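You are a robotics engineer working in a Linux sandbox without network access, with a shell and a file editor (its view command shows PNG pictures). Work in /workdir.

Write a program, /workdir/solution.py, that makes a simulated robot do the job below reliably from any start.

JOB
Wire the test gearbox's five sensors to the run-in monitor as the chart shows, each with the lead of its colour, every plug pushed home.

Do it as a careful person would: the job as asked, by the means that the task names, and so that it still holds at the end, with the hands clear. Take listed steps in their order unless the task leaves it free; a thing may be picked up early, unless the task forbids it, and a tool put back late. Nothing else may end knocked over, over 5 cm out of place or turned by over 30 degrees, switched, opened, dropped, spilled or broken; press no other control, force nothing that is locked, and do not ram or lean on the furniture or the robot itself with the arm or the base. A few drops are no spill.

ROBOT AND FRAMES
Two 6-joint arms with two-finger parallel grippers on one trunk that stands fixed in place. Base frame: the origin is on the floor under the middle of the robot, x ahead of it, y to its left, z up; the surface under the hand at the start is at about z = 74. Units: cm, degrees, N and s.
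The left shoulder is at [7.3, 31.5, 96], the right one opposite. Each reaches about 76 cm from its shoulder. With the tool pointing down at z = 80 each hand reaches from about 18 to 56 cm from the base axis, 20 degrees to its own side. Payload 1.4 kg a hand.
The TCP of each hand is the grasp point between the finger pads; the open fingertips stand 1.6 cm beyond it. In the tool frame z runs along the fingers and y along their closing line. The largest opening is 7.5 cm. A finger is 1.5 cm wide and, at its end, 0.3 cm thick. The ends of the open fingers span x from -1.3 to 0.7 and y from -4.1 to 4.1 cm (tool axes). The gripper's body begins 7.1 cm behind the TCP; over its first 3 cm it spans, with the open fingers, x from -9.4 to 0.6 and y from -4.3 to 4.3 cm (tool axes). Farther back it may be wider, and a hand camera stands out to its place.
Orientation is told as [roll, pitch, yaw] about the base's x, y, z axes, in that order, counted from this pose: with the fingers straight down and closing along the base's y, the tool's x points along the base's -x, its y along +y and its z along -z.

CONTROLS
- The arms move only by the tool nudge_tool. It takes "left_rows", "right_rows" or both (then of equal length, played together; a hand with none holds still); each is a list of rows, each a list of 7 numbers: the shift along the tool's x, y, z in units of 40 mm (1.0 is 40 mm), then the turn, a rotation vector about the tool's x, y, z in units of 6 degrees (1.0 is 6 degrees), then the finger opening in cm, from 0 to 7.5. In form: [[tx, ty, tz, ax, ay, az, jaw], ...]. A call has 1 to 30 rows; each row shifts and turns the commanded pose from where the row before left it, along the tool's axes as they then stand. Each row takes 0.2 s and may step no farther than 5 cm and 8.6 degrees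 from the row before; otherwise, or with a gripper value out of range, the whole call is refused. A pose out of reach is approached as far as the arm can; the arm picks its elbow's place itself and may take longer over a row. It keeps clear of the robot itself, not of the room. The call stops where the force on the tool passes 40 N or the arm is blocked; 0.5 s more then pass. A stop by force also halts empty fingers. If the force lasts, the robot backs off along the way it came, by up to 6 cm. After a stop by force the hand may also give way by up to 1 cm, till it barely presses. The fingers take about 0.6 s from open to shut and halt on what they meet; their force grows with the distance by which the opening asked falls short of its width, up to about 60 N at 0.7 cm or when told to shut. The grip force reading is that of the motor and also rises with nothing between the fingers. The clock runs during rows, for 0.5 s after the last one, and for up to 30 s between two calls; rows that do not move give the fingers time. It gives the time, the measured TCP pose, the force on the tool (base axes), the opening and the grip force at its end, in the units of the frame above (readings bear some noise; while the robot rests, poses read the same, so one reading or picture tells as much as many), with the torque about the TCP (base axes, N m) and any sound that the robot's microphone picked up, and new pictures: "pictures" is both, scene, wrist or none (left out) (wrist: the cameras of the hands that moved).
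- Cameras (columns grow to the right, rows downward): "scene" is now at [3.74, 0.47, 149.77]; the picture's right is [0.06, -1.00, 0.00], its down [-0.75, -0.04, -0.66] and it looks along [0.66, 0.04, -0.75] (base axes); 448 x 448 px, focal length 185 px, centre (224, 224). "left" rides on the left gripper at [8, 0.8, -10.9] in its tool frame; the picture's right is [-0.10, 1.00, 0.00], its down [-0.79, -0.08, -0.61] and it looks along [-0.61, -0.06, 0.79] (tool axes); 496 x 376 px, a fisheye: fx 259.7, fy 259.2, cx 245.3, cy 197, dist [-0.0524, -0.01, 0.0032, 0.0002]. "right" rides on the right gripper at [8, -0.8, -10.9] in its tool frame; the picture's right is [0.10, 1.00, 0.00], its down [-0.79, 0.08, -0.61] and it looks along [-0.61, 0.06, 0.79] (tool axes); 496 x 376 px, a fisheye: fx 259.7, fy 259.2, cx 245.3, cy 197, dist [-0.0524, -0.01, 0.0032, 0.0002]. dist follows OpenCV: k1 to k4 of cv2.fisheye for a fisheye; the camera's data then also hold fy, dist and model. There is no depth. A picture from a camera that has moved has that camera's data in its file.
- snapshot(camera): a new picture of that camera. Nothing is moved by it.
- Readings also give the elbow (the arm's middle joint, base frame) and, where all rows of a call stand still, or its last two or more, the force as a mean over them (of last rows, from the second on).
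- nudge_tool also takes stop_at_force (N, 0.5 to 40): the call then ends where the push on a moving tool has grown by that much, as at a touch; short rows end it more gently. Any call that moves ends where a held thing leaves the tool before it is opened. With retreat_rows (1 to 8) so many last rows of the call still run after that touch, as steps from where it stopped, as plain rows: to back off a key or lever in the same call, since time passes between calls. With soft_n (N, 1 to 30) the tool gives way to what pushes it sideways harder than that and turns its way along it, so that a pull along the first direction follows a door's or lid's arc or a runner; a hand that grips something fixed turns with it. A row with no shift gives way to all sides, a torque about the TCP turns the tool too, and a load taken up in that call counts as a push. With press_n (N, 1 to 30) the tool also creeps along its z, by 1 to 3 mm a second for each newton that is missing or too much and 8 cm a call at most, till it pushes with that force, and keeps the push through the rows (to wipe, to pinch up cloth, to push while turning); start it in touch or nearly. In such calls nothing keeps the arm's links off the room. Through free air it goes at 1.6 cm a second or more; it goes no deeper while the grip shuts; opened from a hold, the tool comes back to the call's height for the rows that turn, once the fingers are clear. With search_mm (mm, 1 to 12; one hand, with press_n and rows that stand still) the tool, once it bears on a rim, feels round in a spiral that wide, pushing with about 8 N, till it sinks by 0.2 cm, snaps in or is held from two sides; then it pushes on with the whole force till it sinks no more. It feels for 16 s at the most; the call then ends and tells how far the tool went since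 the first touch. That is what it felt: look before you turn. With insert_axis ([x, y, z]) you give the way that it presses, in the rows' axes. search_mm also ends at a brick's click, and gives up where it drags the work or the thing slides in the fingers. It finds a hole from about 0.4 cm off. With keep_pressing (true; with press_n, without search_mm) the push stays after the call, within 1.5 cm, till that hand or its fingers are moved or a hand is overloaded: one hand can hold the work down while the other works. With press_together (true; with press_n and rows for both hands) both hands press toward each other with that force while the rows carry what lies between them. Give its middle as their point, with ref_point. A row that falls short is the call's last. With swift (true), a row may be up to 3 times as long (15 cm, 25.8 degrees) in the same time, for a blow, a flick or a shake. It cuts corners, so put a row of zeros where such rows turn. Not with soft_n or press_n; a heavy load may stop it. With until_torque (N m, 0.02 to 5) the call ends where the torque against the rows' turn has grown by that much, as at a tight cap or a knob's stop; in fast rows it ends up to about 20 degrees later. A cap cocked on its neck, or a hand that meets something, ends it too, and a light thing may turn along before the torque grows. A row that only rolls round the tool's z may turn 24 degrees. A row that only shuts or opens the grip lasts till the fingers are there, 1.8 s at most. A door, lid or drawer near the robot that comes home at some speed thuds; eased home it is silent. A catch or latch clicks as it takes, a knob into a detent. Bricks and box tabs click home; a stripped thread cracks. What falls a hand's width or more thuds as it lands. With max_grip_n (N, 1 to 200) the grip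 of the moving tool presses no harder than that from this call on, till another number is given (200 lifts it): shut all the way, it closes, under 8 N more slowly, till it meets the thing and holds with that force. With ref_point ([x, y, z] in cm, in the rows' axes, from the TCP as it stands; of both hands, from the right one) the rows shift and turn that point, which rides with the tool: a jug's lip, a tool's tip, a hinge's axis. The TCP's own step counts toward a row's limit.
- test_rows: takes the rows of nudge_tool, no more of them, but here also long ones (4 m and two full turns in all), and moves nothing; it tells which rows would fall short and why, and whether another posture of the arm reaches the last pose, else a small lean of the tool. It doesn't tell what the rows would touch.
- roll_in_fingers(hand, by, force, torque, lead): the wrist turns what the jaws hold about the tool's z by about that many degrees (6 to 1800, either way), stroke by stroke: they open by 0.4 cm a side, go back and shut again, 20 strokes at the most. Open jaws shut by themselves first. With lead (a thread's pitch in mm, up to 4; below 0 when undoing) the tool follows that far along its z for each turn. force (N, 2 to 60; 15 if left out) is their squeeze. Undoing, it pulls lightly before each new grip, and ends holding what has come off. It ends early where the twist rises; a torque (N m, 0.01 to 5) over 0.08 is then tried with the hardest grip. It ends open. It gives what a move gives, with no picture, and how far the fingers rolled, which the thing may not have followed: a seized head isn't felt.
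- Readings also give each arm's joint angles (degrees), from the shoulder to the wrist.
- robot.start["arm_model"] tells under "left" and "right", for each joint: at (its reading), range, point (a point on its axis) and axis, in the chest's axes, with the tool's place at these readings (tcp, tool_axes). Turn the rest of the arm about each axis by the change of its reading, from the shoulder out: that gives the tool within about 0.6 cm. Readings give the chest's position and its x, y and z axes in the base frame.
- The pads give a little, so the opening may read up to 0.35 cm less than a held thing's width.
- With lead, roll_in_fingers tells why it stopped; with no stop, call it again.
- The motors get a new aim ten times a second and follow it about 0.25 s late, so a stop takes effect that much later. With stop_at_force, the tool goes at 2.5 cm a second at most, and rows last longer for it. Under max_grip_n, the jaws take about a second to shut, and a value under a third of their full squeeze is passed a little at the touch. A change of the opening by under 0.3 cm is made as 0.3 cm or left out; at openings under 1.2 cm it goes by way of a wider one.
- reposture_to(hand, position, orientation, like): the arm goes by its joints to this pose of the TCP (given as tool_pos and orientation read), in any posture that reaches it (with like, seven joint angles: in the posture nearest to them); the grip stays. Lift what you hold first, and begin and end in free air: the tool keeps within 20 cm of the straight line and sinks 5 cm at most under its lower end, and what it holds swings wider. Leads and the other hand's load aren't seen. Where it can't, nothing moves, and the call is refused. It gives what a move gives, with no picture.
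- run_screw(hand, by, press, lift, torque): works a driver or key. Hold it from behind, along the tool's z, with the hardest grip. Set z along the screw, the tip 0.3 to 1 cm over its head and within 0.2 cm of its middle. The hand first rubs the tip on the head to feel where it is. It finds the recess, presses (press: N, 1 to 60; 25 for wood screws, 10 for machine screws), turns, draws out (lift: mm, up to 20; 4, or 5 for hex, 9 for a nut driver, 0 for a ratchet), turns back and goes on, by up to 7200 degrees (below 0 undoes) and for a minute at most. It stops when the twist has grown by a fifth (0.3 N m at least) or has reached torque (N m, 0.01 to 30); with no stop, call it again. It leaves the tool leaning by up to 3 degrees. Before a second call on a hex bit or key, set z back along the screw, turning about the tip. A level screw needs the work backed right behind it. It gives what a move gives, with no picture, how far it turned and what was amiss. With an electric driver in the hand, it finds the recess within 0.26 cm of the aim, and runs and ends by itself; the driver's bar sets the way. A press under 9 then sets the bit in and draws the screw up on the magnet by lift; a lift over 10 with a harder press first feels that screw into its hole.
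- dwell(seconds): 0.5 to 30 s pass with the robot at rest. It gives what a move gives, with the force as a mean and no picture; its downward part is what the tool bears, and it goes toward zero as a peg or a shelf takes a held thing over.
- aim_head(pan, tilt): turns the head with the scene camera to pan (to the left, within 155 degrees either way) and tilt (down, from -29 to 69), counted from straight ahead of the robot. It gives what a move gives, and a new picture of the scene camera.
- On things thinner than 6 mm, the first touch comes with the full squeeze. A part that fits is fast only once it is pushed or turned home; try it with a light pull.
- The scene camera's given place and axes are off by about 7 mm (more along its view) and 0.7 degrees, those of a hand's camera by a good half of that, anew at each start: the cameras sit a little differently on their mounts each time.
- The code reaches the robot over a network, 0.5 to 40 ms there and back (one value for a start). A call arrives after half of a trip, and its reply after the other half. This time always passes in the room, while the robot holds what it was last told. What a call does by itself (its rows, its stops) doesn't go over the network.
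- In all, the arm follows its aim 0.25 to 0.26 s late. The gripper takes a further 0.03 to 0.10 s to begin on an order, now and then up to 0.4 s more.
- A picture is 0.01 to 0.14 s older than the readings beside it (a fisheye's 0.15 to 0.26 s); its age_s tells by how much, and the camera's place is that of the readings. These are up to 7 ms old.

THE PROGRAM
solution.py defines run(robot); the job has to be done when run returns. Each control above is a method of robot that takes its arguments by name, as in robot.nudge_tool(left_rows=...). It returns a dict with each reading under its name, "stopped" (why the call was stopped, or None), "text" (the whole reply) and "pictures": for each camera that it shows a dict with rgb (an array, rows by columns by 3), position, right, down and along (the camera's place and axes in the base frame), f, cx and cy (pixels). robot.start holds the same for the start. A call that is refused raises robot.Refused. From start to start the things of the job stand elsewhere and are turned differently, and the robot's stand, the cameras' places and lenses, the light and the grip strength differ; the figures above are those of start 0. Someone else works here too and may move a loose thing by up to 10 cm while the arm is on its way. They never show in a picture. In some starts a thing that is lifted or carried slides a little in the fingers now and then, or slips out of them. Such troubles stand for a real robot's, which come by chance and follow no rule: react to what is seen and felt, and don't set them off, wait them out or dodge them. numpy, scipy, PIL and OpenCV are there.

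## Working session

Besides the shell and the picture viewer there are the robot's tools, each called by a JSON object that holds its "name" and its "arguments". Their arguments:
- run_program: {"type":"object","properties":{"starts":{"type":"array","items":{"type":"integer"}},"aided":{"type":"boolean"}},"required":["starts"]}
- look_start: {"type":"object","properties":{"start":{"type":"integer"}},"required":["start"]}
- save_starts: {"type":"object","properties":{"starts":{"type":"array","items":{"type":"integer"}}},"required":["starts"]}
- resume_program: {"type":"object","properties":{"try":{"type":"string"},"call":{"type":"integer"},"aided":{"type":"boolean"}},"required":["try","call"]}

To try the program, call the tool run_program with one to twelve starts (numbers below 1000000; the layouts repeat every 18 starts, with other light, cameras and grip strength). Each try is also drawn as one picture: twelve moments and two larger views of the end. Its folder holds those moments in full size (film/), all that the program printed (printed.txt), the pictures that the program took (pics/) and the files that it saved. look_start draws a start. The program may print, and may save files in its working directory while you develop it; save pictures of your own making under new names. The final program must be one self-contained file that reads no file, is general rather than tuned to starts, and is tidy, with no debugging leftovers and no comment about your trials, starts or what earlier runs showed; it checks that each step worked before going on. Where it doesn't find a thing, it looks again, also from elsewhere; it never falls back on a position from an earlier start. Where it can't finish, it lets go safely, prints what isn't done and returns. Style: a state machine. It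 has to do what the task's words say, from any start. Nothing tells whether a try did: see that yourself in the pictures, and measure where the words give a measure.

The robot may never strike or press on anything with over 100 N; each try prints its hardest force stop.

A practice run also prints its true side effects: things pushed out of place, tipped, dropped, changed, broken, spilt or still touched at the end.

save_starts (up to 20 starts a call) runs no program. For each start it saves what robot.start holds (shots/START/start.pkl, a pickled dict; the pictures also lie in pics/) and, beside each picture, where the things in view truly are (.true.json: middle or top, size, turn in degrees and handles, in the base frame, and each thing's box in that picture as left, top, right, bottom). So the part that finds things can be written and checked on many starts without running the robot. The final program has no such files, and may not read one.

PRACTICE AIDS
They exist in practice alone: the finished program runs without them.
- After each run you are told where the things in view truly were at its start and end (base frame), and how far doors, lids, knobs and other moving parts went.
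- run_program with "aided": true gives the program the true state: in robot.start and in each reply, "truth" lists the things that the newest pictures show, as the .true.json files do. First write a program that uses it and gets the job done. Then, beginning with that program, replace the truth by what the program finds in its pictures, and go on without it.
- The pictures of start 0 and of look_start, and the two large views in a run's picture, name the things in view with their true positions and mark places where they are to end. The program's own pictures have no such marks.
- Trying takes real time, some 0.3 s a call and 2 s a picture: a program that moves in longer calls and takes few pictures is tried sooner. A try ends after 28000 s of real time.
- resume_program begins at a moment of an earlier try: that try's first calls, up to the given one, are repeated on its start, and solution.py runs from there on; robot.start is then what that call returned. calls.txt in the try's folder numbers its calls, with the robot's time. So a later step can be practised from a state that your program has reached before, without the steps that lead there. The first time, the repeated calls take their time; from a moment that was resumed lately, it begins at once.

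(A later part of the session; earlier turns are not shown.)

```bash
cd /workdir && sed -n 520,680p src/g_job.py; cat src/h_run.py src/0_head.txt; ps aux | grep ev5 | head
```

```text
        self.placings += 1
        self.efforts[colour] += 1
        sockets, plug = self.open_sockets(colour), None
        if len(sockets) == 1 and self.tilt == GRIP_TILT:
            plug = self.bench.plan_placing(colour, arm, self.forward, self.wirers(sockets), self.seated_socket())
        self.log("placing", plug)
        if plug is None:
            self.set_down(arm.tool()[1, 3], 0.0)
            return "find_plug"
        pose = shifted(grip_pose(plug, self.forward), [0, 0, 0.5])
        self.travel(hover_pose(pose), step=3.0)
        arm.move(pose, step=2.0)
        self.bench.loose[colour] = [plug]
        self.let_go()
        self.log("set down")
        return "find_plug"

    def aim(self):
        """Bring the pin just below its socket, and see the hole and how the plug sits in the fingers."""
        arm = self.arm
        if self.misses >= len(PECKS):
            raise Setback("the pin does not find its hole")
        if self.misses:
            self.held = self.sighted
        if self.misses == 4:
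            self.shed()
        if self.misses in (0, 4):
            self.roll = self.bench.plan_roll(arm, self.socket)
            self.travel(shifted(self.in_line(MOUTH - 4.0), [0, 0, -1.0]), step=3.0)
        for offset in SIGHTINGS:
            self.rehearse(MOUTH - 2.2, MOUTH - 2.2, rot([self.roll, 0, 0])[1:, 1:] @ np.multiply(offset, [arm.side, 1.0]))
            before = self.stray()
            holes = self.look_at_held(0.1 if self.misses else 0.4)
            if min(self.bench.room(arm, self.in_line(depth)) for depth in (0.0, MOUTH - 1.0)) < 0.1:
                raise Setback("the plug sits askew in the fingers")
            if self.socket in holes and np.linalg.norm(self.stray() - before) < 0.7:
                break
            if not holes:
                self.calibration.doubt(arm.hand)
        return "enter"

    def enter(self):
        """Set the pin on the face just above the hole; pressed on, it slides down and in."""
        beside, dip = PECKS[self.misses]
        self.sighted, self.held = self.held, nudged(self.held, [0, 0, 0, 0, dip, 0])
        aside = self.rehearse(MOUTH - 0.9, MOUTH + 0.2, np.array([beside, 0.4]))
        self.misses += 1
        self.log("at mouth", self.depth() - MOUTH, self.stray(), self.arm.force)
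        rows = np.arange(10)
        self.press(MOUTH + np.interp(rows, [0, 9], [0.3, 1.3]), aside=aside + np.outer(0.2 * np.sin(1.4 * rows), [1.0, 0.0]))
        self.log("entered", self.depth() - MOUTH, self.stray(), self.arm.force)
        self.arm.heard("snap")
        return "push" if np.linalg.norm(self.stray()) < 0.8 or not self.draw_back() else "aim"

    def push(self):
        """Push the plug in pulses, harder each time, till it snaps home."""
        arm, socket = self.arm, self.socket
        try:
            for force in PUSHES:
                self.pulse(force)
                if "snap" in arm.sounds:
                    break
                missed = self.depth() < MOUTH + 0.06 * force - 0.2 or np.linalg.norm(self.stray()) > 1.0
                if missed and self.draw_back():
                    return "aim"
            self.press(min(self.depth(), 0.0), [1.0, 0.0])
        except Setback as trouble:
            print(f"{self.colour}, push: {trouble}")
        self.pushes[socket] += 1
        if arm.heard("snap"):
            self.snapped.add(socket)
        elif self.pushes[socket] % 2 == 0 and self.depth() < -0.3 and arm.holding and self.draw_back():
            self.bench.filled.pop(socket, None)
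            self.use(arm)
            self.shed()
            self.misses = 0
            return "aim"
        return "check_seat"

    def check_seat(self):
        """Let go of the plug and see that it is home."""
        arm = self.arm
        arm.release()
        self.bench.filled[self.socket] = self.colour
        if not self.open_sockets(self.colour):
            self.bench.loose[self.colour] = []
        arm.move(shifted(arm.tool(), [-0.5, 0, 2.5]), self.over_socket(), step=2.0)
        self.use(arm)
        return "find_plug" if self.is_home(self.look_at_socket()) or self.pushes[self.socket] > 4 else "push_again"

    def push_again(self):
        self.grip_seated()
        self.arm.heard("snap")
        self.misses, self.sighted = 1, self.held
        return "push"

    def unplug(self):
        """Draw the seated plug out again, to lay the lead out anew."""
        self.grip_seated()
        if not self.draw_back():
            self.arm.release()
            raise Setback("the plug does not come out")
        del self.bench.filled[self.socket]
        self.partner = ([plug[:3, 3] for plug in self.bench.loose[self.colour]] + [np.array([30.0, self.arm.tool()[1, 3], PLUG_Z])])[0]
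        self.misses = self.pushes[self.socket] = 0
        return "lay_out"

    def recover(self):
        """After a setback: get the hand clear and its command in step, and take up the lead again."""
        arm = self.arm
        if self.colour is None:
            return "read_chart"
        if not arm.holding:
            arm.release(max(arm.jaw, 2.9))
        elif arm.tool()[2, 3] > BENCH_Z + 45.0:
            self.use(arm)
            return "lay_out"
        elif self.socket is not None and self.depth() > MOUTH - 1.0 and np.linalg.norm(self.stray()) < 2.0:
            if not self.draw_back():
                return "push"
        tool = arm.tool()
        rise = shifted(tool, [0, 0, max(0.5, BENCH_Z + 11.0 - tool[2, 3])])
        poses = [pose for pose in (shifted(rise, [-1.5, 0, 0]), rise, shifted(rise, [2.0, 0, 0])) if arm.reaches(pose)]
        if poses:
            arm.move(poses[0], step=3.0)
        self.use(arm)
        return "put_down" if arm.holding else "find_plug"

    def inspect(self):
        """Look at every plug once more; one that is not home is taken up again."""
        for socket in sorted(set(self.bench.filled) - self.inspected)[::int(self.arm.side)]:
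            self.socket, self.colour = socket, self.bench.filled[socket]
            self.inspected.add(socket)
            self.use(self.nearest_wirer(socket))
            self.travel(self.over_socket(), jaw=3.2)
            if not self.is_home(self.look_at_socket()) and self.pushes[socket] <= 4:
                return "push_again"
        return "finish"

    def finish(self):
        """Let go of anything held, take the hands clear and tell what is not done."""
        arm = self.arm
        if arm.holding:
            self.attempt(self.set_down, arm.tool()[1, 3], 0.0)
        if arm.holding or arm.tool()[2, 3] < BENCH_Z + 9.0:
            self.attempt(self.let_go)
        if self.colour:
            self.attempt(self.rest)
        undone = [] if self.chart else ["the chart was not read, so nothing is wired"]
        for colour, sockets in self.chart.items():
            undone += [f"the {colour} lead is not home in {SOCKET_NAMES[socket]}" for socket in sockets if socket not in self.home]
        print("Not done: " + "; ".join(undone) if undone else "All five leads are wired as the chart shows.")
        return None



def run(robot):
    job = Job(robot)
    while job.state:
        job.step()
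"""Wire the test gearbox's five sensors to the run-in monitor as the chart shows.

The head camera reads the chart and places the test stand.  The hand cameras then calibrate each arm
on the row of sockets, and keep doing so while it works.  For each lead, a hand lifts one plug till the
other dangles and lays that where it can be gripped from behind; each plug is then aimed by sight, slid
into its hole, twisted and pushed till it snaps, and looked at.  `Job` is the state machine.
"""
agent     8330  0.0  0.0   4320  2656 ?        S    12:11   0:00 grep ev5
```

```bash
cd /workdir && cat src/d_plugs.py
```

```text
# ---------------------------------------------------------------- seeing the plugs

def lathe_points(*rings):
    turn = np.linspace(0, 2 * np.pi, 12, endpoint=False)
    return np.vstack([np.c_[np.full(12, x), radius * np.cos(turn), radius * np.sin(turn)] for x, radius in rings])


def rounded_box(low, high, radius):
    ways = np.array([way for way in itertools.product((-1.0, -0.5, 0.0, 0.5, 1.0), repeat=3) if np.abs(way).max() == 1])
    ways = ways / np.linalg.norm(ways, axis=1)[:, None]
    middle = (np.array(low) + high) / 2
    return np.array([corner + radius * way for corner in box_points(np.add(low, radius), np.subtract(high, radius))
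                     for way in ways if ((corner - middle) * way >= 0).all()])


BODY = rounded_box([-1.41, -0.73, -0.73], [1.48, 0.73, 0.73], 0.3)
RELIEF = lathe_points((-1.4, 0.45), (-2.8, 0.25))
COLLAR = lathe_points((1.4, 0.65), (PLUG_COLLAR, 0.65))
PIN = lathe_points((PLUG_COLLAR, 0.3), (PLUG_TIP - 0.2, 0.3), (PLUG_TIP, 0.1))
BEYOND_PIN = box_points([PLUG_TIP + 0.6, -0.7, -0.4], [PLUG_TIP + 1.6, 0.7, -0.1])

# What stands on and beside the bench, and the bench's top (stand frame).
MONITOR = box_points([0, -24.2, 0], [13.0, 3.3, 13.7])
SENSOR_ROW = box_points([0, 5.0, 0], [4.0, 35.0, 9.0])
GEARBOX = box_points([3.0, 5.0, 0], [16.0, 35.0, 19.0])
WALL = box_points([-60.0, 70.0, -20.0], [60.0, 120.0, 120.0])
BENCH_LOW, BENCH_HIGH = np.array([-20.0, -56.0]), np.array([40.0, 64.0])


def ramp(values, low, high):
    return np.clip((values - low) / (high - low), 0.0, 1.0)


def fill(canvas, pixels, value=1.0):
    hull = cv2.convexHull(np.round(np.clip(pixels, -2000, 2000) * 16).astype(np.int32))
    return cv2.fillConvexPoly(canvas, hull, value, cv2.LINE_8, 4)


class Sight:
    """What a view shows: for each pixel, how much it has of each lead's colour and of bare metal."""

    def __init__(self, view):
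        self.view = view
        logs = np.log(cv2.GaussianBlur(view.rgb.astype(np.float32), (0, 0), 0.6) + 6.0)
        warm, cool, light = logs[..., 0] - logs[..., 1], logs[..., 1] - logs[..., 2], logs.max(2)
        wood = (warm > 0.11) & (warm < 0.42) & (cool > 0.18) & (cool < 0.62) & (light > 4.0)
        wood_warm, wood_cool, wood_light = [np.median(part[wood]) if wood.sum() > 500 else usual
                                            for part, usual in ((warm, 0.23), (cool, 0.34), (light, 4.8))]
        grey = 1.0 - ramp(np.hypot(warm - 0.02, cool - 0.03) / np.hypot(wood_warm, wood_cool), 0.3, 0.65)
        lit = ramp(light, 2.7, 3.1)
        self.maps = {
            "red": ramp(warm - wood_warm, 0.25, 0.6) * (1.0 - ramp(cool - wood_cool, 0.3, 0.6)) * lit,
            "green": ramp(-warm, 0.0, 0.35) * ramp(cool, 0.0, 0.15) * lit,
            "blue": ramp(-cool, 0.05, 0.35) * lit,
            "yellow": ramp(cool - wood_cool, 0.15, 0.45) * ramp(warm, -0.15, -0.02) * ramp(-warm, -0.7, -0.5) * lit,
            "white": grey * ramp(light - wood_light, -0.45, -0.2),
            "metal": grey * ramp(light - wood_light, -0.9, -0.6)}
        self.grey, self.light = grey, light
        self.shown = (1.0 - grey * (1.0 - ramp(light - wood_light, -0.9, -0.6))) * lit
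        rows, columns = np.indices(light.shape)
        self.shown *= view.within(np.stack([columns, rows], -1))

    def body_mask(self, pose):
        return fill(np.zeros(self.light.shape, np.uint8), self.view.project(apply(pose, BODY)), 1) > 0

    def cover(self, colour, pose):
        """The share of a plug's body at this pose that has this colour."""
        inside = self.body_mask(pose)
        return self.maps[colour][inside].sum() / max(inside.sum(), 1)

    def own(self, colour, pose):
        """The map of a colour; white is judged against the light on a plug at this pose."""
        inside = self.body_mask(pose)
        if colour != "white" or not inside.any():
            return self.maps[colour]
        return self.grey * ramp(self.light - np.percentile((self.light * self.grey)[inside], 65), -0.9, -0.2)

    def hide(self, corners):
        """Leave out what the hull of these points covers in the picture."""
        points = outline_points(corners, 7)
        points = points[apply(inverse(self.view.pose), points)[:, 2] > 1.0]
        if len(points) > 2:
            fill(self.shown, self.view.project(points), 0.0)

    def from_above(self, points, name):
        pixels = self.view.project(points)
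        return lookup(self.maps[name] * self.shown, pixels), lookup(self.shown, pixels)

    def match(self, colour, centre, headings, reach, cell):
        """The pose of a plug lying near `centre` that fits best, how well it fits and how much of it is seen."""
        half, room = int(7.0 / cell), int(reach / cell)
        size, eye = 2 * (half + room) + 1, self.view.pose[:3, 3] - centre
        points = grid(centre - [(half + room) * cell, (half + room) * cell, 0], [cell, 0, 0], [0, cell, 0], size, size)
        own, shown = self.from_above(points, colour)
        own, metal = 2 * own - shown, 2 * self.from_above(points, "metal")[0] - shown
        band = cv2.getStructuringElement(cv2.MORPH_ELLIPSE, (2 * int(0.5 / cell) + 1,) * 2)
        best = (-np.inf,)
        for heading in headings:
            parts = []
            for part in (BODY, RELIEF, PIN, BEYOND_PIN):
                part = part @ rot([0, 0, heading]).T
                flat = eye[:2] + (part[:, :2] - eye[:2]) * (eye[2] / (eye[2] - part[:, 2:]))
                parts.append(fill(np.zeros((2 * half + 1,) * 2, np.float32), flat / cell + half))
            plastic = np.maximum(parts[0], parts[1])
            pin = parts[2] * (1 - plastic)
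            whole = plastic + pin
            own_shape = plastic - (cv2.dilate(plastic, band) - plastic) * (1 - pin * (colour == "white"))
            own_shape -= pin * (colour != "white")
            pin_shape = pin - 0.4 * cv2.dilate(pin, band) * (1 - whole)
            fits = cv2.matchTemplate(own, own_shape, cv2.TM_CCORR) + cv2.matchTemplate(metal, pin_shape, cv2.TM_CCORR)
            if colour == "white":
                fits -= 3.0 * cv2.matchTemplate(own + shown, parts[3], cv2.TM_CCORR)
            row, column = np.unravel_index(fits.argmax(), fits.shape)
            fit = fits[row, column] / (np.abs(own_shape).sum() + np.abs(pin_shape).sum())
            if fit > best[0]:
                window = np.s_[row:row + 2 * half + 1, column:column + 2 * half + 1]
                filled = ((own + shown)[window] * parts[0]).sum() / (2 * parts[0].sum())
                best = (fit, filled, level_pose(points[row + half, column + half], heading))
        return best

    def relief_light(self, pose):
        """How bright a white plug's strain relief would be at this pose; its pin is darker."""
        return self.view.sample(apply(pose, grid([-2.0, -0.15, 0.2], [-0.2, 0, 0], [0, 0.1, 0], 6, 4)), self.light).mean()

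    def plug_near(self, colour, centre, headings=range(0, 360, 12), reach=1.0):
        """Like `match`, from coarse to fine."""
        rough, fits = self.match(colour, centre, headings, reach, 0.15)[2], []
        for turn in (0.0, 180.0) if colour == "white" else (0.0,):
            pose = self.match(colour, rough[:3, 3], heading_of(rough) + turn + np.arange(-24, 25, 12), 0.6, 0.15)[2]
            fit, _, pose = self.match(colour, pose[:3, 3], heading_of(pose) + np.arange(-9, 10, 3), 0.4, 0.08)
            fits.append((fit + 0.4 * self.relief_light(pose), pose))
        pose = max(fits, key=lambda fit: fit[0])[1]
        return self.match(colour, pose[:3, 3], heading_of(pose) + np.arange(-2, 3), 0.2, 0.05)

    def plugs(self, colour, stand, reach=42.0):
        """The plugs of this colour that lie on the bench, best fit first."""
        cell, low = 0.2, BENCH_LOW - 3.0
        width, height = ((BENCH_HIGH + 3.0 - low) / cell).astype(int)
        points = apply(stand, grid([*low, PLUG_HALF[2]], [cell, 0, 0], [0, cell, 0], width, height))
        rays = points - self.view.pose[:3, 3]
        distance = np.linalg.norm(rays, axis=-1)
        own = self.from_above(points, colour)[0] * (distance < reach) * (-rays[..., 2] > 0.4 * distance)
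        solid = cv2.GaussianBlur(own, (0, 0), 0.5 / cell)
        apart = solid - cv2.GaussianBlur(own, (0, 0), 1.5 / cell)
        peaks = np.nonzero((solid == ndimage.maximum_filter(solid, 13)) & (solid > 0.58) & (apart > 0.1))
        found = []
        for index in np.argsort(-apart[peaks])[:8]:
            fit, filled, pose = self.plug_near(colour, points[peaks][index])
            if fit > 0.35 and filled > 0.6:
                found.append((fit, filled, pose))
        found.sort(key=lambda item: -item[0])
        return [item for index, item in enumerate(found)
                if all(separation(item[2], other[2])[0] > 1.4 for other in found[:index])]


def body_outline(view, pose):
    """Points of the plug where its body's outline runs in a view, and the outward normals in the picture."""
    body, *others = [view.project(apply(pose, part)).astype(np.float32) for part in (BODY, RELIEF, COLLAR, PIN)]
    ring = cv2.convexHull(body, returnPoints=False)[:, 0]
    ring = np.r_[ring, ring[0]]
    run = np.r_[0.0, np.cumsum(np.linalg.norm(np.diff(body[ring], axis=0), axis=1))]

    def spaced(values, shift=0.0):
        stations = (np.linspace(0.0, run[-1], 64, endpoint=False) + shift) % run[-1]
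        return np.stack([np.interp(stations, run, column) for column in values[ring].T], -1)

    along = spaced(body, 1.0) - spaced(body, -1.0)
    normals = np.c_[along[:, 1], -along[:, 0]] / np.maximum(np.linalg.norm(along, axis=1), 1e-6)[:, None]
    hulls = [cv2.convexHull(other) for other in others]
    free = [all(cv2.pointPolygonTest(hull, tuple(pixel), True) < -0.5 for hull in hulls) for pixel in spaced(body)]
    return spaced(BODY)[free], normals[free]


def find_edges(rgb, own, pixels, normals, reach):
    """The pixels, along these normals, at which a plug's colour ends, and how clear each such edge is."""
    offsets = np.arange(-reach - 3.0, reach + 3.01, 0.5)
    lines = pixels[:, None] + offsets[:, None] * normals[:, None]
    sideways = (normals[:, ::-1] * [1, -1])[:, None]
    colours = np.mean([lookup(rgb, lines + shift * sideways) for shift in (-1.2, 0.0, 1.2)], 0)
    slope = 2.0 * np.linalg.norm(ndimage.gaussian_filter1d(colours, 1.4, axis=1, order=1), axis=2)
    ending = np.clip(-14.0 * ndimage.gaussian_filter1d(lookup(own, lines), 3.0, axis=1, order=1), 0.0, 1.0)
    peak = (slope >= np.roll(slope, 1, 1)) & (slope > np.roll(slope, -1, 1)) & (np.abs(offsets) <= reach)
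    clear = peak * ending * slope / (slope + 4.0)
    rows, best = np.arange(len(pixels)), (clear * np.exp(-0.5 * (offsets / reach) ** 2)).argmax(1).clip(1, None)
    before, at, after = (slope[rows, best + shift] for shift in (-1, 0, 1))
    offset = offsets[best] + 0.25 * peak[rows, best] * (after - before) / np.maximum(2 * at - before - after, 1e-3)
    return pixels + offset[:, None] * normals, clear[rows, best]


def trace_plug(sight, colour, pose, covariance):
    """Fit a plug's body to the edges in a close view, starting from a pose that is known to this covariance.

    Gives the new pose and covariance, and the share of the outline that is seen where it should be.
    """
    view, root = sight.view, np.linalg.cholesky(covariance)
    rgb, own = view.rgb.astype(np.float32), sight.own(colour, pose)

    def pixels_at(values, points):
        return view.project(apply(nudged(pose, root @ values), points))

    def slopes(values, points, normals):
        here = pixels_at(values, points)
        return np.array([((pixels_at(values + 1e-3 * e, points) - here) * normals).sum(1) for e in np.eye(6)]).T * 1e3

    def fit(values, reaches):
        for reach in reaches:
            points, normals = body_outline(view, nudged(pose, root @ values))
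            if len(points) < 12:
                return -1.0, 0.0, values, np.eye(6)
            edges, clear = find_edges(rgb, own, pixels_at(values, points), normals, reach)
            slope = slopes(values, points, normals)
            for _ in range(3):
                error = ((pixels_at(values, points) - edges) * normals).sum(1)
                weight = clear / (1.0 + (error / (0.3 * reach)) ** 2) ** 2 / (0.3 * reach) ** 2
                normal = slope.T @ (slope * weight[:, None]) + np.eye(6)
                values = values - np.linalg.solve(normal, slope.T @ (weight * error) + values)
        share = np.mean(ramp(clear, 0.05, 0.3) * (1.0 - ramp(np.abs(error), 0.7, 1.7)))
        bare = np.mean(1.0 - ramp(lookup(own, (pixels_at(values, points) - 2.0 * normals)[None]), 0.1, 0.5))
        pivot = np.log1p(((root @ values)[4] / 2.5) ** 2)
        return share - bare - 0.015 * values @ values - 0.04 * pivot, share, values, normal

    points, normals = body_outline(view, pose)
    if len(points) < 12 or not view.within(view.project(pose[:3, 3]), 10.0):
        return pose, covariance, 0.0
    ways = np.linalg.svd(slopes(np.zeros(6), points, normals), full_matrices=False)[2]
    starts = [np.zeros(6), *ways[:2], *-ways[:2], 2.0 * ways[0], -2.0 * ways[0]]
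    results = [fit(start, (8.0, 6.0, 4.0, 2.5, 2.5)) for start in starts] + [fit(np.zeros(6), (3.0, 2.5, 2.5))]
    _, share, values, normal = max(results, key=lambda result: result[0])
    return nudged(pose, root @ values), root @ np.linalg.inv(normal) @ root.T, share


def rolled(plug, angle):
    return plug @ frame(axes=rot([angle, 0, 0]))


def trace_lying_plug(sight, colour, flat):
    """Like `trace_plug`, for a plug that lies flat, or that its lead holds on an edge or on the pin's tip."""
    eye, fits = sight.view.pose[:3, 3], []
    for pitch, roll in itertools.product((0.0, 12.0, 22.0), (0.0, 45.0)):
        rise = max(0.006 * roll, PLUG_TIP * np.sin(np.radians(pitch)) - 0.5)
        pose = shifted(flat, (eye - flat[:3, 3]) * rise / (eye[2] - flat[2, 3]))
        pose = rolled(nudged(pose, [0, 0, 0, 0, pitch, 0]), roll)
        ray = np.r_[apply(inverse(pose), eye), 0, 0, 0]
        doubt = spread(0.4, 0.3, 0.3, 14.0 if fits else 4.0, 6.0, 5.0) + np.outer(ray, ray) / (ray @ ray)
        plug, doubt, share = trace_plug(sight, colour, pose, doubt)
        if not fits and share > 0.8:
            return plug, doubt, share
        sunk = max(0.0, PLUG_Z + rise - 0.3 - plug[2, 3])
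        fits.append((share - 0.4 * sunk - 0.1 * bool(fits) - 0.002 * pitch, plug, doubt, share))
    return max(fits, key=lambda fit: fit[0])[1:]
```

```bash
cd /workdir && cat src/e_bench.py
```

```text
# ---------------------------------------------------------------- what lies where, and where the hand fits

GRIP_TILT = 45.0
FETCH_TILT = 5.0
YAW_RANGE = 100.0
LEAD_SPAN = 53.0


def grip_pose(plug, forward, mismatch=0.0, tilt=GRIP_TILT):
    """The tool's pose on a lying plug, with the pin away from the hand (forward) or toward it."""
    droop = np.clip(-np.degrees(np.arcsin(plug[2, 0])), -8.0, 14.0) if forward else 0.0
    place = level_pose(plug[:3, 3], heading_of(plug) + mismatch + (0.0 if forward else 180.0))
    offset = [0.0, 0, 1.15] if tilt < GRIP_TILT else [-1.0 if forward else -0.2, 0, 1.0]
    return nudged(place, [0, 0, 0, 0, droop, 0]) @ tool_pose(offset, tilt)


def squared(plug):
    """A plug's pose in the tool frame, rolled so that its sides face the fingers."""
    return rolled(plug, np.degrees(np.arctan2(plug[1, 2], plug[1, 1])))


def between_fingers(tool, plug):
    """A plug's pose in the tool frame once the fingers have shut on it."""
    local = inverse(tool) @ plug
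    axis = local[:3, 0] * [1, 0, 1] / np.hypot(local[0, 0], local[2, 0])
    return frame(local[:3, 3] * [1, 0, 1], np.c_[axis, [0, 1, 0], np.cross(axis, [0, 1, 0])])


def hover_pose(grip):
    return shifted(grip, [0, 0, 7.0])


def watching(pose, distance):
    """The tool's pose, with the same axes, whose camera has this pose's place in clear view below the fingers."""
    return pose @ frame(-(np.array([8.0, 0, -10.9]) + distance * rot([0, -17.0, 0])[:, 2]))


def hang_pose(arm, place, forward, lower=0.0):
    """The tool's pose when the far plug of the lead that it holds dangles over `place`, or `lower` cm below that."""
    height = (70.0 if forward else 63.0) - lower
    tilt = np.interp(height, [25.0, 45.0, 63.0, 71.0], [45.0, 68.0, 100.0, 118.0])
    offset = rot([0, 0, arm.bearing(place)]) @ [1.5 if forward else -6.0, 0, 0]
    return arm.facing([place[0] + offset[0], place[1] + offset[1], BENCH_Z + height], tilt)


HELD_FORWARD = inverse(grip_pose(np.eye(4), True))


class Bench:
    """The loose plugs as last seen, the filled sockets, and a map of the leads on the bench."""

    CELL = 0.5

    def __init__(self, calibration):
        self.calibration = calibration
        self.loose = {colour: [] for colour in COLOURS}
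        self.filled = {}
        width, height = ((BENCH_HIGH - BENCH_LOW) / self.CELL).astype(int)
        self.cells = grid([*BENCH_LOW, 0.4], [self.CELL, 0, 0], [0, self.CELL, 0], width, height)
        self.leads = {colour: np.zeros((height, width), np.float32) for colour in COLOURS}

    @property
    def stand(self):
        return self.calibration.stand()

    def local(self, point):
        return apply(inverse(self.stand), point)

    def empty_sockets(self):
        return [socket for socket in range(10) if socket not in self.filled]

    def seated_pose(self, socket, depth=0.0, roll=0.0):
        """A plug in line with a socket, `depth` cm beyond home."""
        return self.stand @ frame([depth - PLUG_COLLAR, SOCKET_Y[socket], SOCKET_HEIGHT], rot([roll, 0, 0]))

    def solids(self):
        plugs = [box_points([-4.5, SOCKET_Y[socket] - 0.9, 4.1], [0, SOCKET_Y[socket] + 0.9, 5.9])
                 for socket in self.filled]
        return [MONITOR, SENSOR_ROW, GEARBOX, *plugs]

    def clearance(self, arm, angles):
        """The distance of the hand and the wrist's motors from the nearest solid thing."""
        tool, joints, _ = arm.chain.linkage(angles)
        points = self.local(np.vstack([joints[3:5], apply(tool, HAND_POINTS)]))
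        radii = np.r_[5.0, 7.5, np.zeros(len(HAND_POINTS))]
        return min((box_distance(box, points) - radii).min() for box in [WALL, *self.solids()])

    def room(self, arm, pose, bend=17.0):
        """The clearance at a tool pose; below zero also where it is out of reach."""
        angles = arm.easy_posture(pose, bend=bend)
        return -1.0 if angles is None else self.clearance(arm, angles)

    def note(self, sight, colours):
        """Take in what a view shows of the leads; gives the loose plugs of these colours that it shows."""
        for box in self.solids():
            sight.hide(apply(self.stand, box))
        points = apply(self.stand, self.cells)
        rays = points - sight.view.pose[:3, 3]
        distance = np.linalg.norm(rays, axis=-1)
        near = (distance < 42.0) & (-rays[..., 2] > 0.45 * distance)
        for colour in COLOURS:
            own, shown = sight.from_above(points, colour)
            self.leads[colour] = np.where(near & (shown > 0.8), own, self.leads[colour])
        return {colour: [pose for fit, _, pose in sight.plugs(colour, self.stand) if fit > 0.58][:2]
                for colour in colours}

    def clutter(self, colour, pose, along, across):
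        """The area (square cm) of other leads within a soft-edged patch round a pose."""
        others = sum(self.leads[other] for other in COLOURS if other != colour)
        local = apply(inverse(pose) @ self.stand, self.cells[others > 0.05])
        weight = np.exp(-(local[:, 0] / along) ** 4 - (local[:, 1] / across) ** 2)
        return (weight * others[others > 0.05]).sum() * self.CELL ** 2

    def plan_grip(self, arm, plug, forward, most=24.0, bend=17.0, tilt=GRIP_TILT):
        """How far the tool is to be turned against a plug to take it; None if it cannot be taken so."""
        for mismatch in sorted(np.arange(-most, most + 1, 6.0), key=abs):
            grip = grip_pose(plug, forward, mismatch, tilt)
            turn = wrap(heading_of(grip) + 180.0 - arm.bearing(grip[:3, 3]))
            if abs(turn) <= YAW_RANGE and all(self.room(arm, pose, bend) > 0.3 for pose in (grip, hover_pose(grip))):
                return mismatch
        return None

    def plan_roll(self, arm, socket):
        """How far a plug is to be rolled for the arm to push it into a socket; None if it is out of reach."""
        for roll in -arm.side * np.array([0.0, 10.0, 20.0, 30.0]):
            home, before = (self.seated_pose(socket, depth, roll) @ inverse(HELD_FORWARD) for depth in (0.0, -7.0))
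            if arm.reaches(home, before, margin=4.0, bend=52.0 if abs(roll) < 30.0 else 40.0):
                return roll
        return None

    def spots(self, colour):
        """Places for a loose plug whose lead runs along the stand's front, each with a cost for what is in the way."""
        others = [plug[:3, 3] + along * plug[:3, 0] for other in COLOURS if other != colour
                  for plug in self.loose[other] for along in (0.0, 2.5)] + [np.zeros(3)]
        for x, y, way in itertools.product((-12.5, -10.0, -7.0, -3.0, 1.0, 5.0), np.arange(-48.0, 57.0, 2.0), (1.0, -1.0)):
            beside = y > 44.0 + max(x, 0.0) if way > 0 else y < -34.0 - max(x, 0.0)
            if x > -10.0 and not beside:
                continue
            spot = self.stand @ level_pose([x, y, PLUG_HALF[2]], np.degrees(np.arctan2(22.0 * way, x + 13.0)))
            cost = 0.15 * self.clutter(colour, spot @ frame([-1.0, 0, 0]), 7.0, 4.5)
            cost += 0.8 * np.exp(-np.sum((apply(inverse(spot), others) / [6.5, 4.5, 9.0]) ** 2, axis=1)).sum()
            cost += 0.3 * (x < -11.0) + max(0.0, spot[1, 3] - 53.0, -45.0 - spot[1, 3]) / 3.0
            cost += sum(3.0 * np.exp(-((way * (y - SOCKET_Y[socket]) + 5.0) / 13.0) ** 4) for socket in self.filled)
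            yield cost, spot, way

    def slack(self, spot, way, y):
        """The lead that is left over between a spot and a place before the stand; below zero where there is none."""
        x, spot_y = self.local(spot[:3, 3])[:2]
        span = way * (spot_y - y)
        return LEAD_SPAN - span - 0.4 * max(0.0, x + 6.0) if span > 10.0 else -1.0

    @staticmethod
    def swing_cost(taker, plug, slack):
        """The more slack its lead has, the more a plug may swing out of the range in which it can be taken."""
        spare = YAW_RANGE + 8.0 - abs(wrap(heading_of(plug) - taker.bearing(plug[:3, 3])))
        return 2.0 * ((14.0 + 2.0 * slack) / max(spare, 1.0)) ** 2

    def plan_laying(self, colour, carrier, errands):
        """Where to lay a dangling plug.

        Each errand names an arm that could take it from there, and the socket that the carrier goes on
        to, or None.  Gives the cost, the plug's pose and the socket; None if there is no such place.
        """
        options = []
        for (cost, spot, way), (taker, socket) in itertools.product(self.spots(colour), errands):
            if socket is not None:
                slack = self.slack(spot, way, SOCKET_Y[socket])
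            else:
                end = self.local([0, carrier.side * (-16.0 if way == carrier.side else 46.0), 0])[1]
                slack = max(0.0, self.slack(spot, way, end)) if way * (self.local(spot[:3, 3])[1] - end) > 10.0 else -1.0
            if slack >= 0.0:
                options.append((cost + self.swing_cost(taker, spot, slack), spot, socket, taker))
        for cost, spot, socket, taker in sorted(options, key=lambda option: option[0])[:200]:
            if (carrier.reaches(hang_pose(carrier, apply(spot, [4.0, 0, 0]), socket is not None))
                    and all(self.plan_grip(taker, shifted(spot, offset), True, 6.0, 50.0) is not None
                            for offset in ([2.0, 0, 0], 5.0 * spot[:3, 0]))):
                return cost, spot, socket
        return None

    def plan_placing(self, colour, carrier, forward, takers, socket):
        """Where to set down by hand the free plug of a lead that is seated in `socket`; None if there is no place."""
        options = []
        for cost, spot, way in self.spots(colour):
            slack = self.slack(spot, way, SOCKET_Y[socket])
            for turn, taker in itertools.product(np.arange(-45.0, 46.0, 7.5) if slack >= 0.0 else [], takers):
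                plug = spot @ frame(axes=rot([0, 0, turn]))
                if abs(wrap(heading_of(plug) + 180.0 * (not forward) - carrier.bearing(plug[:3, 3]))) < YAW_RANGE:
                    swing = self.swing_cost(taker, spot, slack) + self.swing_cost(taker, plug, slack)
                    options.append((cost + (turn / 45.0) ** 2 + swing / 2.0, plug, taker))
        for _, plug, taker in sorted(options, key=lambda option: option[0])[:300]:
            if (self.plan_grip(carrier, plug, forward, 0.0) is not None
                    and self.plan_grip(taker, plug, True, 12.0, 40.0) is not None):
                return plug
        return None
```

```bash
cd /workdir && cat src/b_arm.py
```

```text
# ---------------------------------------------------------------- arms

# The fingers, the gripper's body, the wrist and the camera (tool frame), and the platform under the shoulders.
HAND_POINTS = np.vstack([
    outline_points([*box_points([0.5, -2.2, 1.55], [0.6, 2.2, 1.55]), *box_points([-9.4, -4.3, -7.1], [0.6, 4.3, -7.1])]),
    outline_points(box_points([-9.4, -5.0, -10.1], [0.6, 5.0, -7.1])),
    outline_points(box_points([-7.8, -3.5, -22.0], [-0.8, 3.5, -10.1])),
    box_points([6.7, -2.1, -12.2], [9.3, 2.1, -9.6])])
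PLATFORM = box_points([-50.0, -90.0, 0.0], [17.5, 90.0, 92.5])


class Chain:
    """Kinematics of one arm."""

    def __init__(self, start, hand):
        model = start["arm_model"][hand]
        chest = frame(start["chest position"], np.array(start["chest axes"], float).T)
        self.used = [i for i, axis in enumerate(model["axis"]) if np.linalg.norm(axis) > 0.5]
        self.zero = np.array(model["at"], float)[self.used]
        self.low, self.high = np.array(model["range"], float)[self.used].T
        self.points = apply(chest, np.array(model["point"])[self.used])
        axes = np.array(model["axis"])[self.used] @ chest[:3, :3].T
        self.axes = axes / np.linalg.norm(axes, axis=1)[:, None]
        self.tool = chest @ frame(model["tcp"], Rotation.from_matrix(np.array(model["tool_axes"]).T).as_matrix())

    def linkage(self, angles):
        """Tool pose, and a point and the axis of each joint."""
        turn, shift, points, axes = np.eye(3), np.zeros(3), [], []
        for point, axis, angle in zip(self.points, self.axes, angles - self.zero):
            points.append(turn @ point + shift)
            axes.append(turn @ axis)
            step = rot(axis * angle)
            shift = shift + turn @ (point - step @ point)
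            turn = turn @ step
        return frame(shift, turn) @ self.tool, np.array(points), np.array(axes)

    def forward(self, angles):
        return self.linkage(angles)[0]

    def jacobian(self, angles):
        """Tool pose, and its shift (cm) and turn (degrees) for each degree of each joint."""
        pose, points, axes = self.linkage(angles)
        return pose, np.vstack([np.radians(np.cross(axes, pose[:3, 3] - points)).T, axes.T])

    def weight(self, angles):
        """Roughly the torque (N m) that the arm's own weight puts on each joint."""
        pose, points, axes = self.linkage(angles)
        middles = np.vstack([(points[1:4] + points[2:5]) / 2, points[5], (points[5] + pose[:3, 3]) / 2])
        forces = np.outer([1.2, 1.0, 0.4, 0.4, 0.7], [0, 0, -9.8]) / 100.0
        return np.array([np.cross(middles[first:] - point, forces[first:]).sum(0) @ axis
                         for first, point, axis in zip((0, 0, 1, 2, 3, 4), points, axes)])

    def solve(self, goal, guess, exact=True):
        """Joint angles for a tool pose; where it is out of reach, None or (not `exact`) the nearest ones."""
        low, high = np.maximum(self.low, [-999, -999, 9.0, -999, -999, -999]), self.high
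        angles, weight = np.clip(guess, low, high), np.array([1, 1, 1, 0.3, 0.3, 0.3])
        best, least = angles, np.inf
        for _ in range(40):
            pose, slope = self.jacobian(angles)
            error = weight * np.r_[goal[:3, 3] - pose[:3, 3], rotvec(goal[:3, :3] @ pose[:3, :3].T)]
            size = np.linalg.norm(error)
            if size < 2e-3:
                return angles
            if size < least:
                best, least = angles, size
            slope = slope * weight[:, None]
            for _ in range(3):
                step = slope.T @ np.linalg.solve(slope @ slope.T + (1e-5 + 1e-3 * size) * np.eye(6), error)
                stuck = (angles <= low) & (step < 0) | (angles >= high) & (step > 0)
                if not stuck.any():
                    break
                slope = slope * ~stuck
            moved = np.clip(angles + step * min(1.0, 30.0 / max(np.abs(step).max(), 1e-9)), low, high)
            if np.abs(moved - angles).max() < 1e-3 * size:
                break
            angles = moved
        return None if exact else best


class Calibration:
    """Kalman filter for what the readings leave out.

    For each arm: constant joint offsets, posture-dependent joint offsets that fade as the arm
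    moves, and the seat of its camera.  Last come the test stand's x, y and heading.
    """

    OFFSET_MEAN = np.array([0.0, 1.3, -1.4, 0.0, 0.0, 0.0])
    OFFSET_SPREAD = np.array([0.6, 0.7, 0.7, 2.5, 2.0, 2.5])
    DRIFT_SPREAD = np.array([0.12, 0.15, 0.2, 0.3, 0.3, 0.25])
    SEAT_SPREAD = np.array([0.4, 0.4, 0.5, 0.45, 0.45, 0.45])

    def __init__(self):
        self.restart(np.zeros(3))

    def restart(self, stand):
        self.values = np.r_[np.tile(np.r_[self.OFFSET_MEAN, np.zeros(12)], 2), stand]
        self.covariance = spread(*np.tile(np.r_[self.OFFSET_SPREAD, self.DRIFT_SPREAD, self.SEAT_SPREAD], 2), 1.5, 1.5, 1.5)

    @staticmethod
    def slots(hand):
        return 18 * HANDS.index(hand) + np.arange(18)

    def stand(self, values=None):
        x, y, heading = (self.values if values is None else values)[-3:]
        return level_pose([x, y, BENCH_Z], heading)

    def fade(self, hand, travel):
        """The arm's joints have turned by `travel` degrees."""
        drift = self.slots(hand)[6:12]
        keep = np.exp(-np.linalg.norm(travel) / 120.0 - np.minimum(np.abs(travel), 1.0) * 0.1)
        self.values[drift] *= keep
        self.covariance[drift, :] *= keep[:, None]
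        self.covariance[:, drift] *= keep[None, :]
        self.covariance[drift, drift] += (1 - keep ** 2) * self.DRIFT_SPREAD ** 2

    def doubt(self, hand):
        """What was expected has not been seen: trust this arm's joint offsets less."""
        offsets = self.slots(hand)[:6]
        self.covariance[offsets, offsets] += (1.5 * self.DRIFT_SPREAD) ** 2

    def trial(self, hand, residual):
        """Values and covariance after a measurement; `residual` gives its errors in standard deviations."""
        used = np.r_[self.slots(hand), 36, 37, 38]
        information = np.linalg.inv(self.covariance[np.ix_(used, used)])
        gain = self.covariance[:, used] @ information

        def spread_out(part):
            return self.values + gain @ (part - self.values[used])

        part, covariance = least_squares(lambda p: residual(spread_out(p)), self.values[used], information, steps=4)
        return spread_out(part), self.covariance + gain @ (covariance - self.covariance[np.ix_(used, used)]) @ gain.T


class Setback(Exception):
    """A step that did not work."""


class Arm:
    """One arm, moved by true tool poses: calibration, backlash and joint friction are allowed for."""

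    BACKLASH = np.array([0.23, 0.0, 0.0, 0.0, 0.38, 0.27])
    FRICTION = np.array([0.4, 0.28, 0.79, 0.65, 0.73, 0.8])
    FRICTION_BY_WEIGHT = np.array([0.0, 0.12, 0.02, 0.27, 0.72, 0.0])
    SAG_BY_WEIGHT = np.array([0.0, 0.025, 0.02, 0.26, 0.39, 0.0])
    COMPLIANCE = np.degrees(1.0 / np.array([80.0, 80.0, 80.0, 10.0, 10.0, 10.0]))

    def __init__(self, robot, hand, calibration, team):
        self.robot, self.hand, self.calibration, self.team = robot, hand, calibration, team
        self.side = 1.0 if hand == "left" else -1.0
        self.chain = Chain(robot.start, hand)
        self.motor = np.array(robot.start[hand + "_joint angles"], float)[self.chain.used]
        self.command = self.motor.copy()
        self.slack = np.zeros(6)
        self.load = np.zeros(6)
        self.jaw = 7.5
        self.holding = False
        self.astray = True
        self.mount = None
        self.sounds = ""
        self.read(robot.start)

    # -- readings

    def read(self, reply):
        hand = self.hand
        turn = Rotation.from_euler("xyz", reply[hand + "_orientation"], degrees=True).as_matrix()
        self.reading = frame(reply[hand + "_tool_pos"], turn @ TOOL_DOWN)
        motor = np.array(reply[hand + "_joint angles"], float)[self.chain.used]
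        pose, slope = self.chain.jacobian(motor)
        error = np.r_[self.reading[:3, 3] - pose[:3, 3], rotvec(self.reading[:3, :3] @ pose[:3, :3].T)]
        weight = np.array([3.0, 3.0, 3.0, 1.0, 1.0, 1.0])
        slope = slope * weight[:, None]
        motor += np.linalg.solve(slope.T @ slope + np.eye(6), slope.T @ (weight * error))
        self.travel = motor - self.motor
        self.slack = np.clip(self.slack + self.travel, -self.BACKLASH, self.BACKLASH)
        self.calibration.fade(hand, self.travel)
        self.motor = motor
        self.width = reply[hand + "_gripper_width"]
        self.force = np.array(reply[hand + "_contact_force"], float)
        self.sounds += reply.get("heard") or ""
        self.reply = reply

    def heard(self, sound):
        """Whether this sound has come since the last asking."""
        came, self.sounds = sound in self.sounds, self.sounds.replace(sound, "")
        return came

    def offsets(self, values=None):
        own = (self.calibration.values if values is None else values)[Calibration.slots(self.hand)]
        return own[:6] + own[6:12]

    def angles(self, values=None):
        return self.motor - self.slack + self.offsets(values)

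    def tool(self, values=None):
        return self.chain.forward(self.angles(values))

    def seat(self, values=None):
        """The camera's pose in the tool frame."""
        own = (self.calibration.values if values is None else values)[Calibration.slots(self.hand)]
        return self.mount @ frame(own[12:15], rot(own[15:]))

    def camera(self, values=None):
        return self.tool(values) @ self.seat(values)

    def look(self):
        self.read(self.robot.dwell(seconds=0.5))
        view = View(self.robot.snapshot(camera=self.hand)["pictures"][self.hand])
        if self.mount is None:
            self.mount = inverse(self.reading) @ view.given_pose
        view.pose = self.camera()
        return view

    # -- planning

    def posture(self, pose):
        """True joint angles for a tool pose, elbow up; None where it is out of reach."""
        base = self.chain.points[0]
        wrist = apply(pose, [-4.3, 0, -17.0]) - base
        swing = np.degrees(np.arctan2(wrist[1], wrist[0])) * self.chain.axes[0, 2]
        guess = np.array([swing, 30.0, 100.0, 20.0, 90.0, 0.0])
        guess[5] = np.clip(-heading_of(inverse(self.chain.forward(guess)) @ pose), -110.0, 110.0)
        return self.chain.solve(pose, guess)

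    def platform_gap(self, angles):
        return box_distance(PLATFORM, apply(self.chain.forward(angles - self.offsets()), HAND_POINTS)).min()

    def easy_posture(self, pose, margin=2.0, bend=17.0):
        """Like `posture`, with the joints `margin` degrees within their ranges, the elbow bent and the platform clear."""
        angles = self.posture(pose)
        if angles is None or self.platform_gap(angles) < 0.3:
            return None
        motor = angles - self.offsets()
        spare = min((motor - self.chain.low).min(), (self.chain.high - motor).min())
        return angles if spare >= margin and motor[2] >= bend else None

    def reaches(self, *poses, **limits):
        return all(self.easy_posture(pose, **limits) is not None for pose in poses)

    def bearing(self, position):
        """The direction from the shoulder to a place."""
        way = np.asarray(position)[:2] - self.chain.points[0, :2]
        return np.degrees(np.arctan2(way[1], way[0]))

    def facing(self, position, tilt, turn=0.0):
        """A tool pose whose fingers lean away from the shoulder, or `turn` degrees to the left of that."""
        return tool_pose(position, tilt, self.bearing(position) + turn)

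    # -- moving

    def take_over(self, pose):
        """Go to a pose by the joints, which also fixes the commanded pose."""
        orientation = Rotation.from_matrix(pose[:3, :3] @ TOOL_DOWN).as_euler("xyz", degrees=True)
        self.read(self.robot.reposture_to(hand=self.hand, position=pose[:3, 3].tolist(), orientation=orientation.tolist(),
                                          like=list(self.reply[self.hand + "_joint angles"])))
        self.command, self.astray = self.chain.solve(pose, self.motor, exact=False), False

    def give_up(self, reason):
        """After a stop, the commanded pose of neither arm is known exactly any more."""
        for arm in self.team:
            arm.command, arm.load, arm.astray = arm.motor.copy(), np.zeros(6), True
        raise Setback(reason)

    def send(self, commands, jaw=None):
        """Play commanded joint angles as rows."""
        self.jaw = self.jaw if jaw is None else jaw
        rows, last = [], self.chain.forward(self.command)
        for command in commands:
            goal, origin = self.chain.forward(command), last
            distance, angle = separation(origin, goal)
            parts = int(max(distance / 4.8, angle / 8.3)) + 1
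            for part in range(1, parts + 1):
                pose = blend(origin, goal, part / parts)
                step = inverse(last) @ pose
                rows.append([*(step[:3, 3] / 4.0), *(rotvec(step[:3, :3]) / 6.0), self.jaw])
                last = pose
        rows += [[0, 0, 0, 0, 0, 0, self.jaw]] * 2
        for first in range(0, len(rows), 30):
            batch = [[float(v) for v in row] for row in rows[first:first + 30]]
            reply = self.robot.nudge_tool(**{self.hand + "_rows": batch})
            self.read(reply)
            lost = self.holding and self.width < 1.0
            if lost or reply["stopped"]:
                self.holding &= not lost
                self.give_up("the plug slipped out" if lost else reply["stopped"])
        if len(commands):
            self.command = np.array(commands[-1])

    def strain(self, angles, point, force):
        """How far the joints give (degrees) when a point of the tool pushes with this force."""
        pose, points, axes = self.chain.linkage(angles)
        return self.COMPLIANCE * np.sum(axes * np.cross(apply(pose, point) - points, force), axis=1) / 100.0

    def drag(self, angles):
        """How far friction holds each joint back, and how far it sags (degrees)."""
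        weight = self.chain.weight(angles)
        return self.FRICTION + self.FRICTION_BY_WEIGHT * np.abs(weight), self.SAG_BY_WEIGHT * weight

    def follow(self, path, jaw=None, loads=None):
        """Follow true joint angles, leading each joint by its play, its friction and the load it is to bear."""
        offsets, reached = self.offsets(), self.angles()
        command, commands = self.command - self.load, []
        for index, angles in enumerate(path):
            moving = np.abs(angles - reached) > 0.1
            friction, sag = self.drag(angles)
            lead = np.sign(angles - reached) * (self.BACKLASH + friction) - sag
            reached = np.where(moving, angles, reached)
            command = np.where(moving, angles - offsets + lead, command)
            self.load = np.zeros(6) if loads is None else loads[index]
            commands.append(np.clip(command + self.load, self.chain.low + 0.2, self.chain.high - 0.2))
        self.send(commands, jaw)
        distance, angle = separation(self.tool(), self.chain.forward(path[-1]))
        if loads is None and (distance > 2.8 or angle > 9.0):
            self.give_up("the hand did not get where it was sent")

    def route(self, poses, step=4.0):
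        """True joint angles along straight lines through these poses, turning the way round that the joints allow."""
        path, angles, origin = [], self.angles(), self.tool()
        for pose in poses:
            first, last = angles, self.posture(pose)
            if last is None:
                raise Setback("a pose is out of reach")
            parts = int(max(separation(origin, pose)[0] / step, np.abs(last - first).max() / (1.8 * step))) + 1
            for share in np.arange(1, parts + 1) / parts:
                between = first + share * (last - first)
                goal = frame(blend(origin, pose, share)[:3, 3], self.chain.forward(between)[:3, :3])
                angles = self.chain.solve(goal, between, exact=False)
                path.append(angles)
            origin = pose
        return path

    def move(self, *poses, jaw=None, step=4.0):
        self.follow(self.route(poses, step), jaw)

    def haul(self, *poses, step=4.0):
        """Like `move`, where something may hold the hand back; gives how far below its goal it stays."""
        path = self.route(poses, step)
        self.follow(path, loads=np.zeros((len(path), 6)))
        return poses[-1][2, 3] - self.tool()[2, 3]

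    def settle(self, pose, point=(0, 0, 0), slack=(0.1, 0.1, 0.1), lean=2.0, tries=6):
        """Bring a point of the tool to within `slack` (cm, base axes) of its place at this pose.

        The joints stick and slip, so each correction uses as few and as short levers as will do.
        """
        weight = 1.0 / np.r_[slack, lean, lean, lean]
        for _ in range(tries):
            tool, points, axes = self.chain.linkage(self.angles())
            spot = apply(tool, point)
            error = weight * np.r_[apply(pose, point) - spot, rotvec(pose[:3, :3] @ tool[:3, :3].T)]
            if np.abs(error).max() < 1.0:
                break
            slope = weight[:, None] * np.vstack([np.radians(np.cross(axes, spot - points)).T, axes.T])
            options = []
            for chosen in itertools.product((0.0, 1.0), repeat=6):
                part = slope * chosen
                step = np.linalg.solve(part.T @ part + 0.01 * np.eye(6), part.T @ error)
                options.append((np.sum((error - part @ step) ** 2) + np.sum((0.17 * part) ** 2), step))
            step = min(options[1:], key=lambda option: option[0])[1]
            way = np.sign(step) * (np.abs(step) > 0.03)
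            friction, sag = self.drag(self.angles())
            aim = self.motor - self.slack + step + way * (self.BACKLASH + friction) - sag
            aim = np.where((aim - self.command) * way < 0.15, self.command + 0.15 * way, aim)
            eased = self.motor - sag + np.clip(self.command - self.motor + sag, -0.6 * friction, 0.6 * friction)
            self.send([np.where(way != 0, aim, eased)])

    def shut(self, on_edge):
        """Shut the fingers; tells whether they hold a plug's body alone, by two faces or, if it is on edge, two edges."""
        self.send([], 0.0)
        self.holding = 1.2 < self.width < (2.12 if on_edge else 1.62)
        return self.holding

    def release(self, jaw=3.0):
        self.holding = False
        self.send([], jaw)
```

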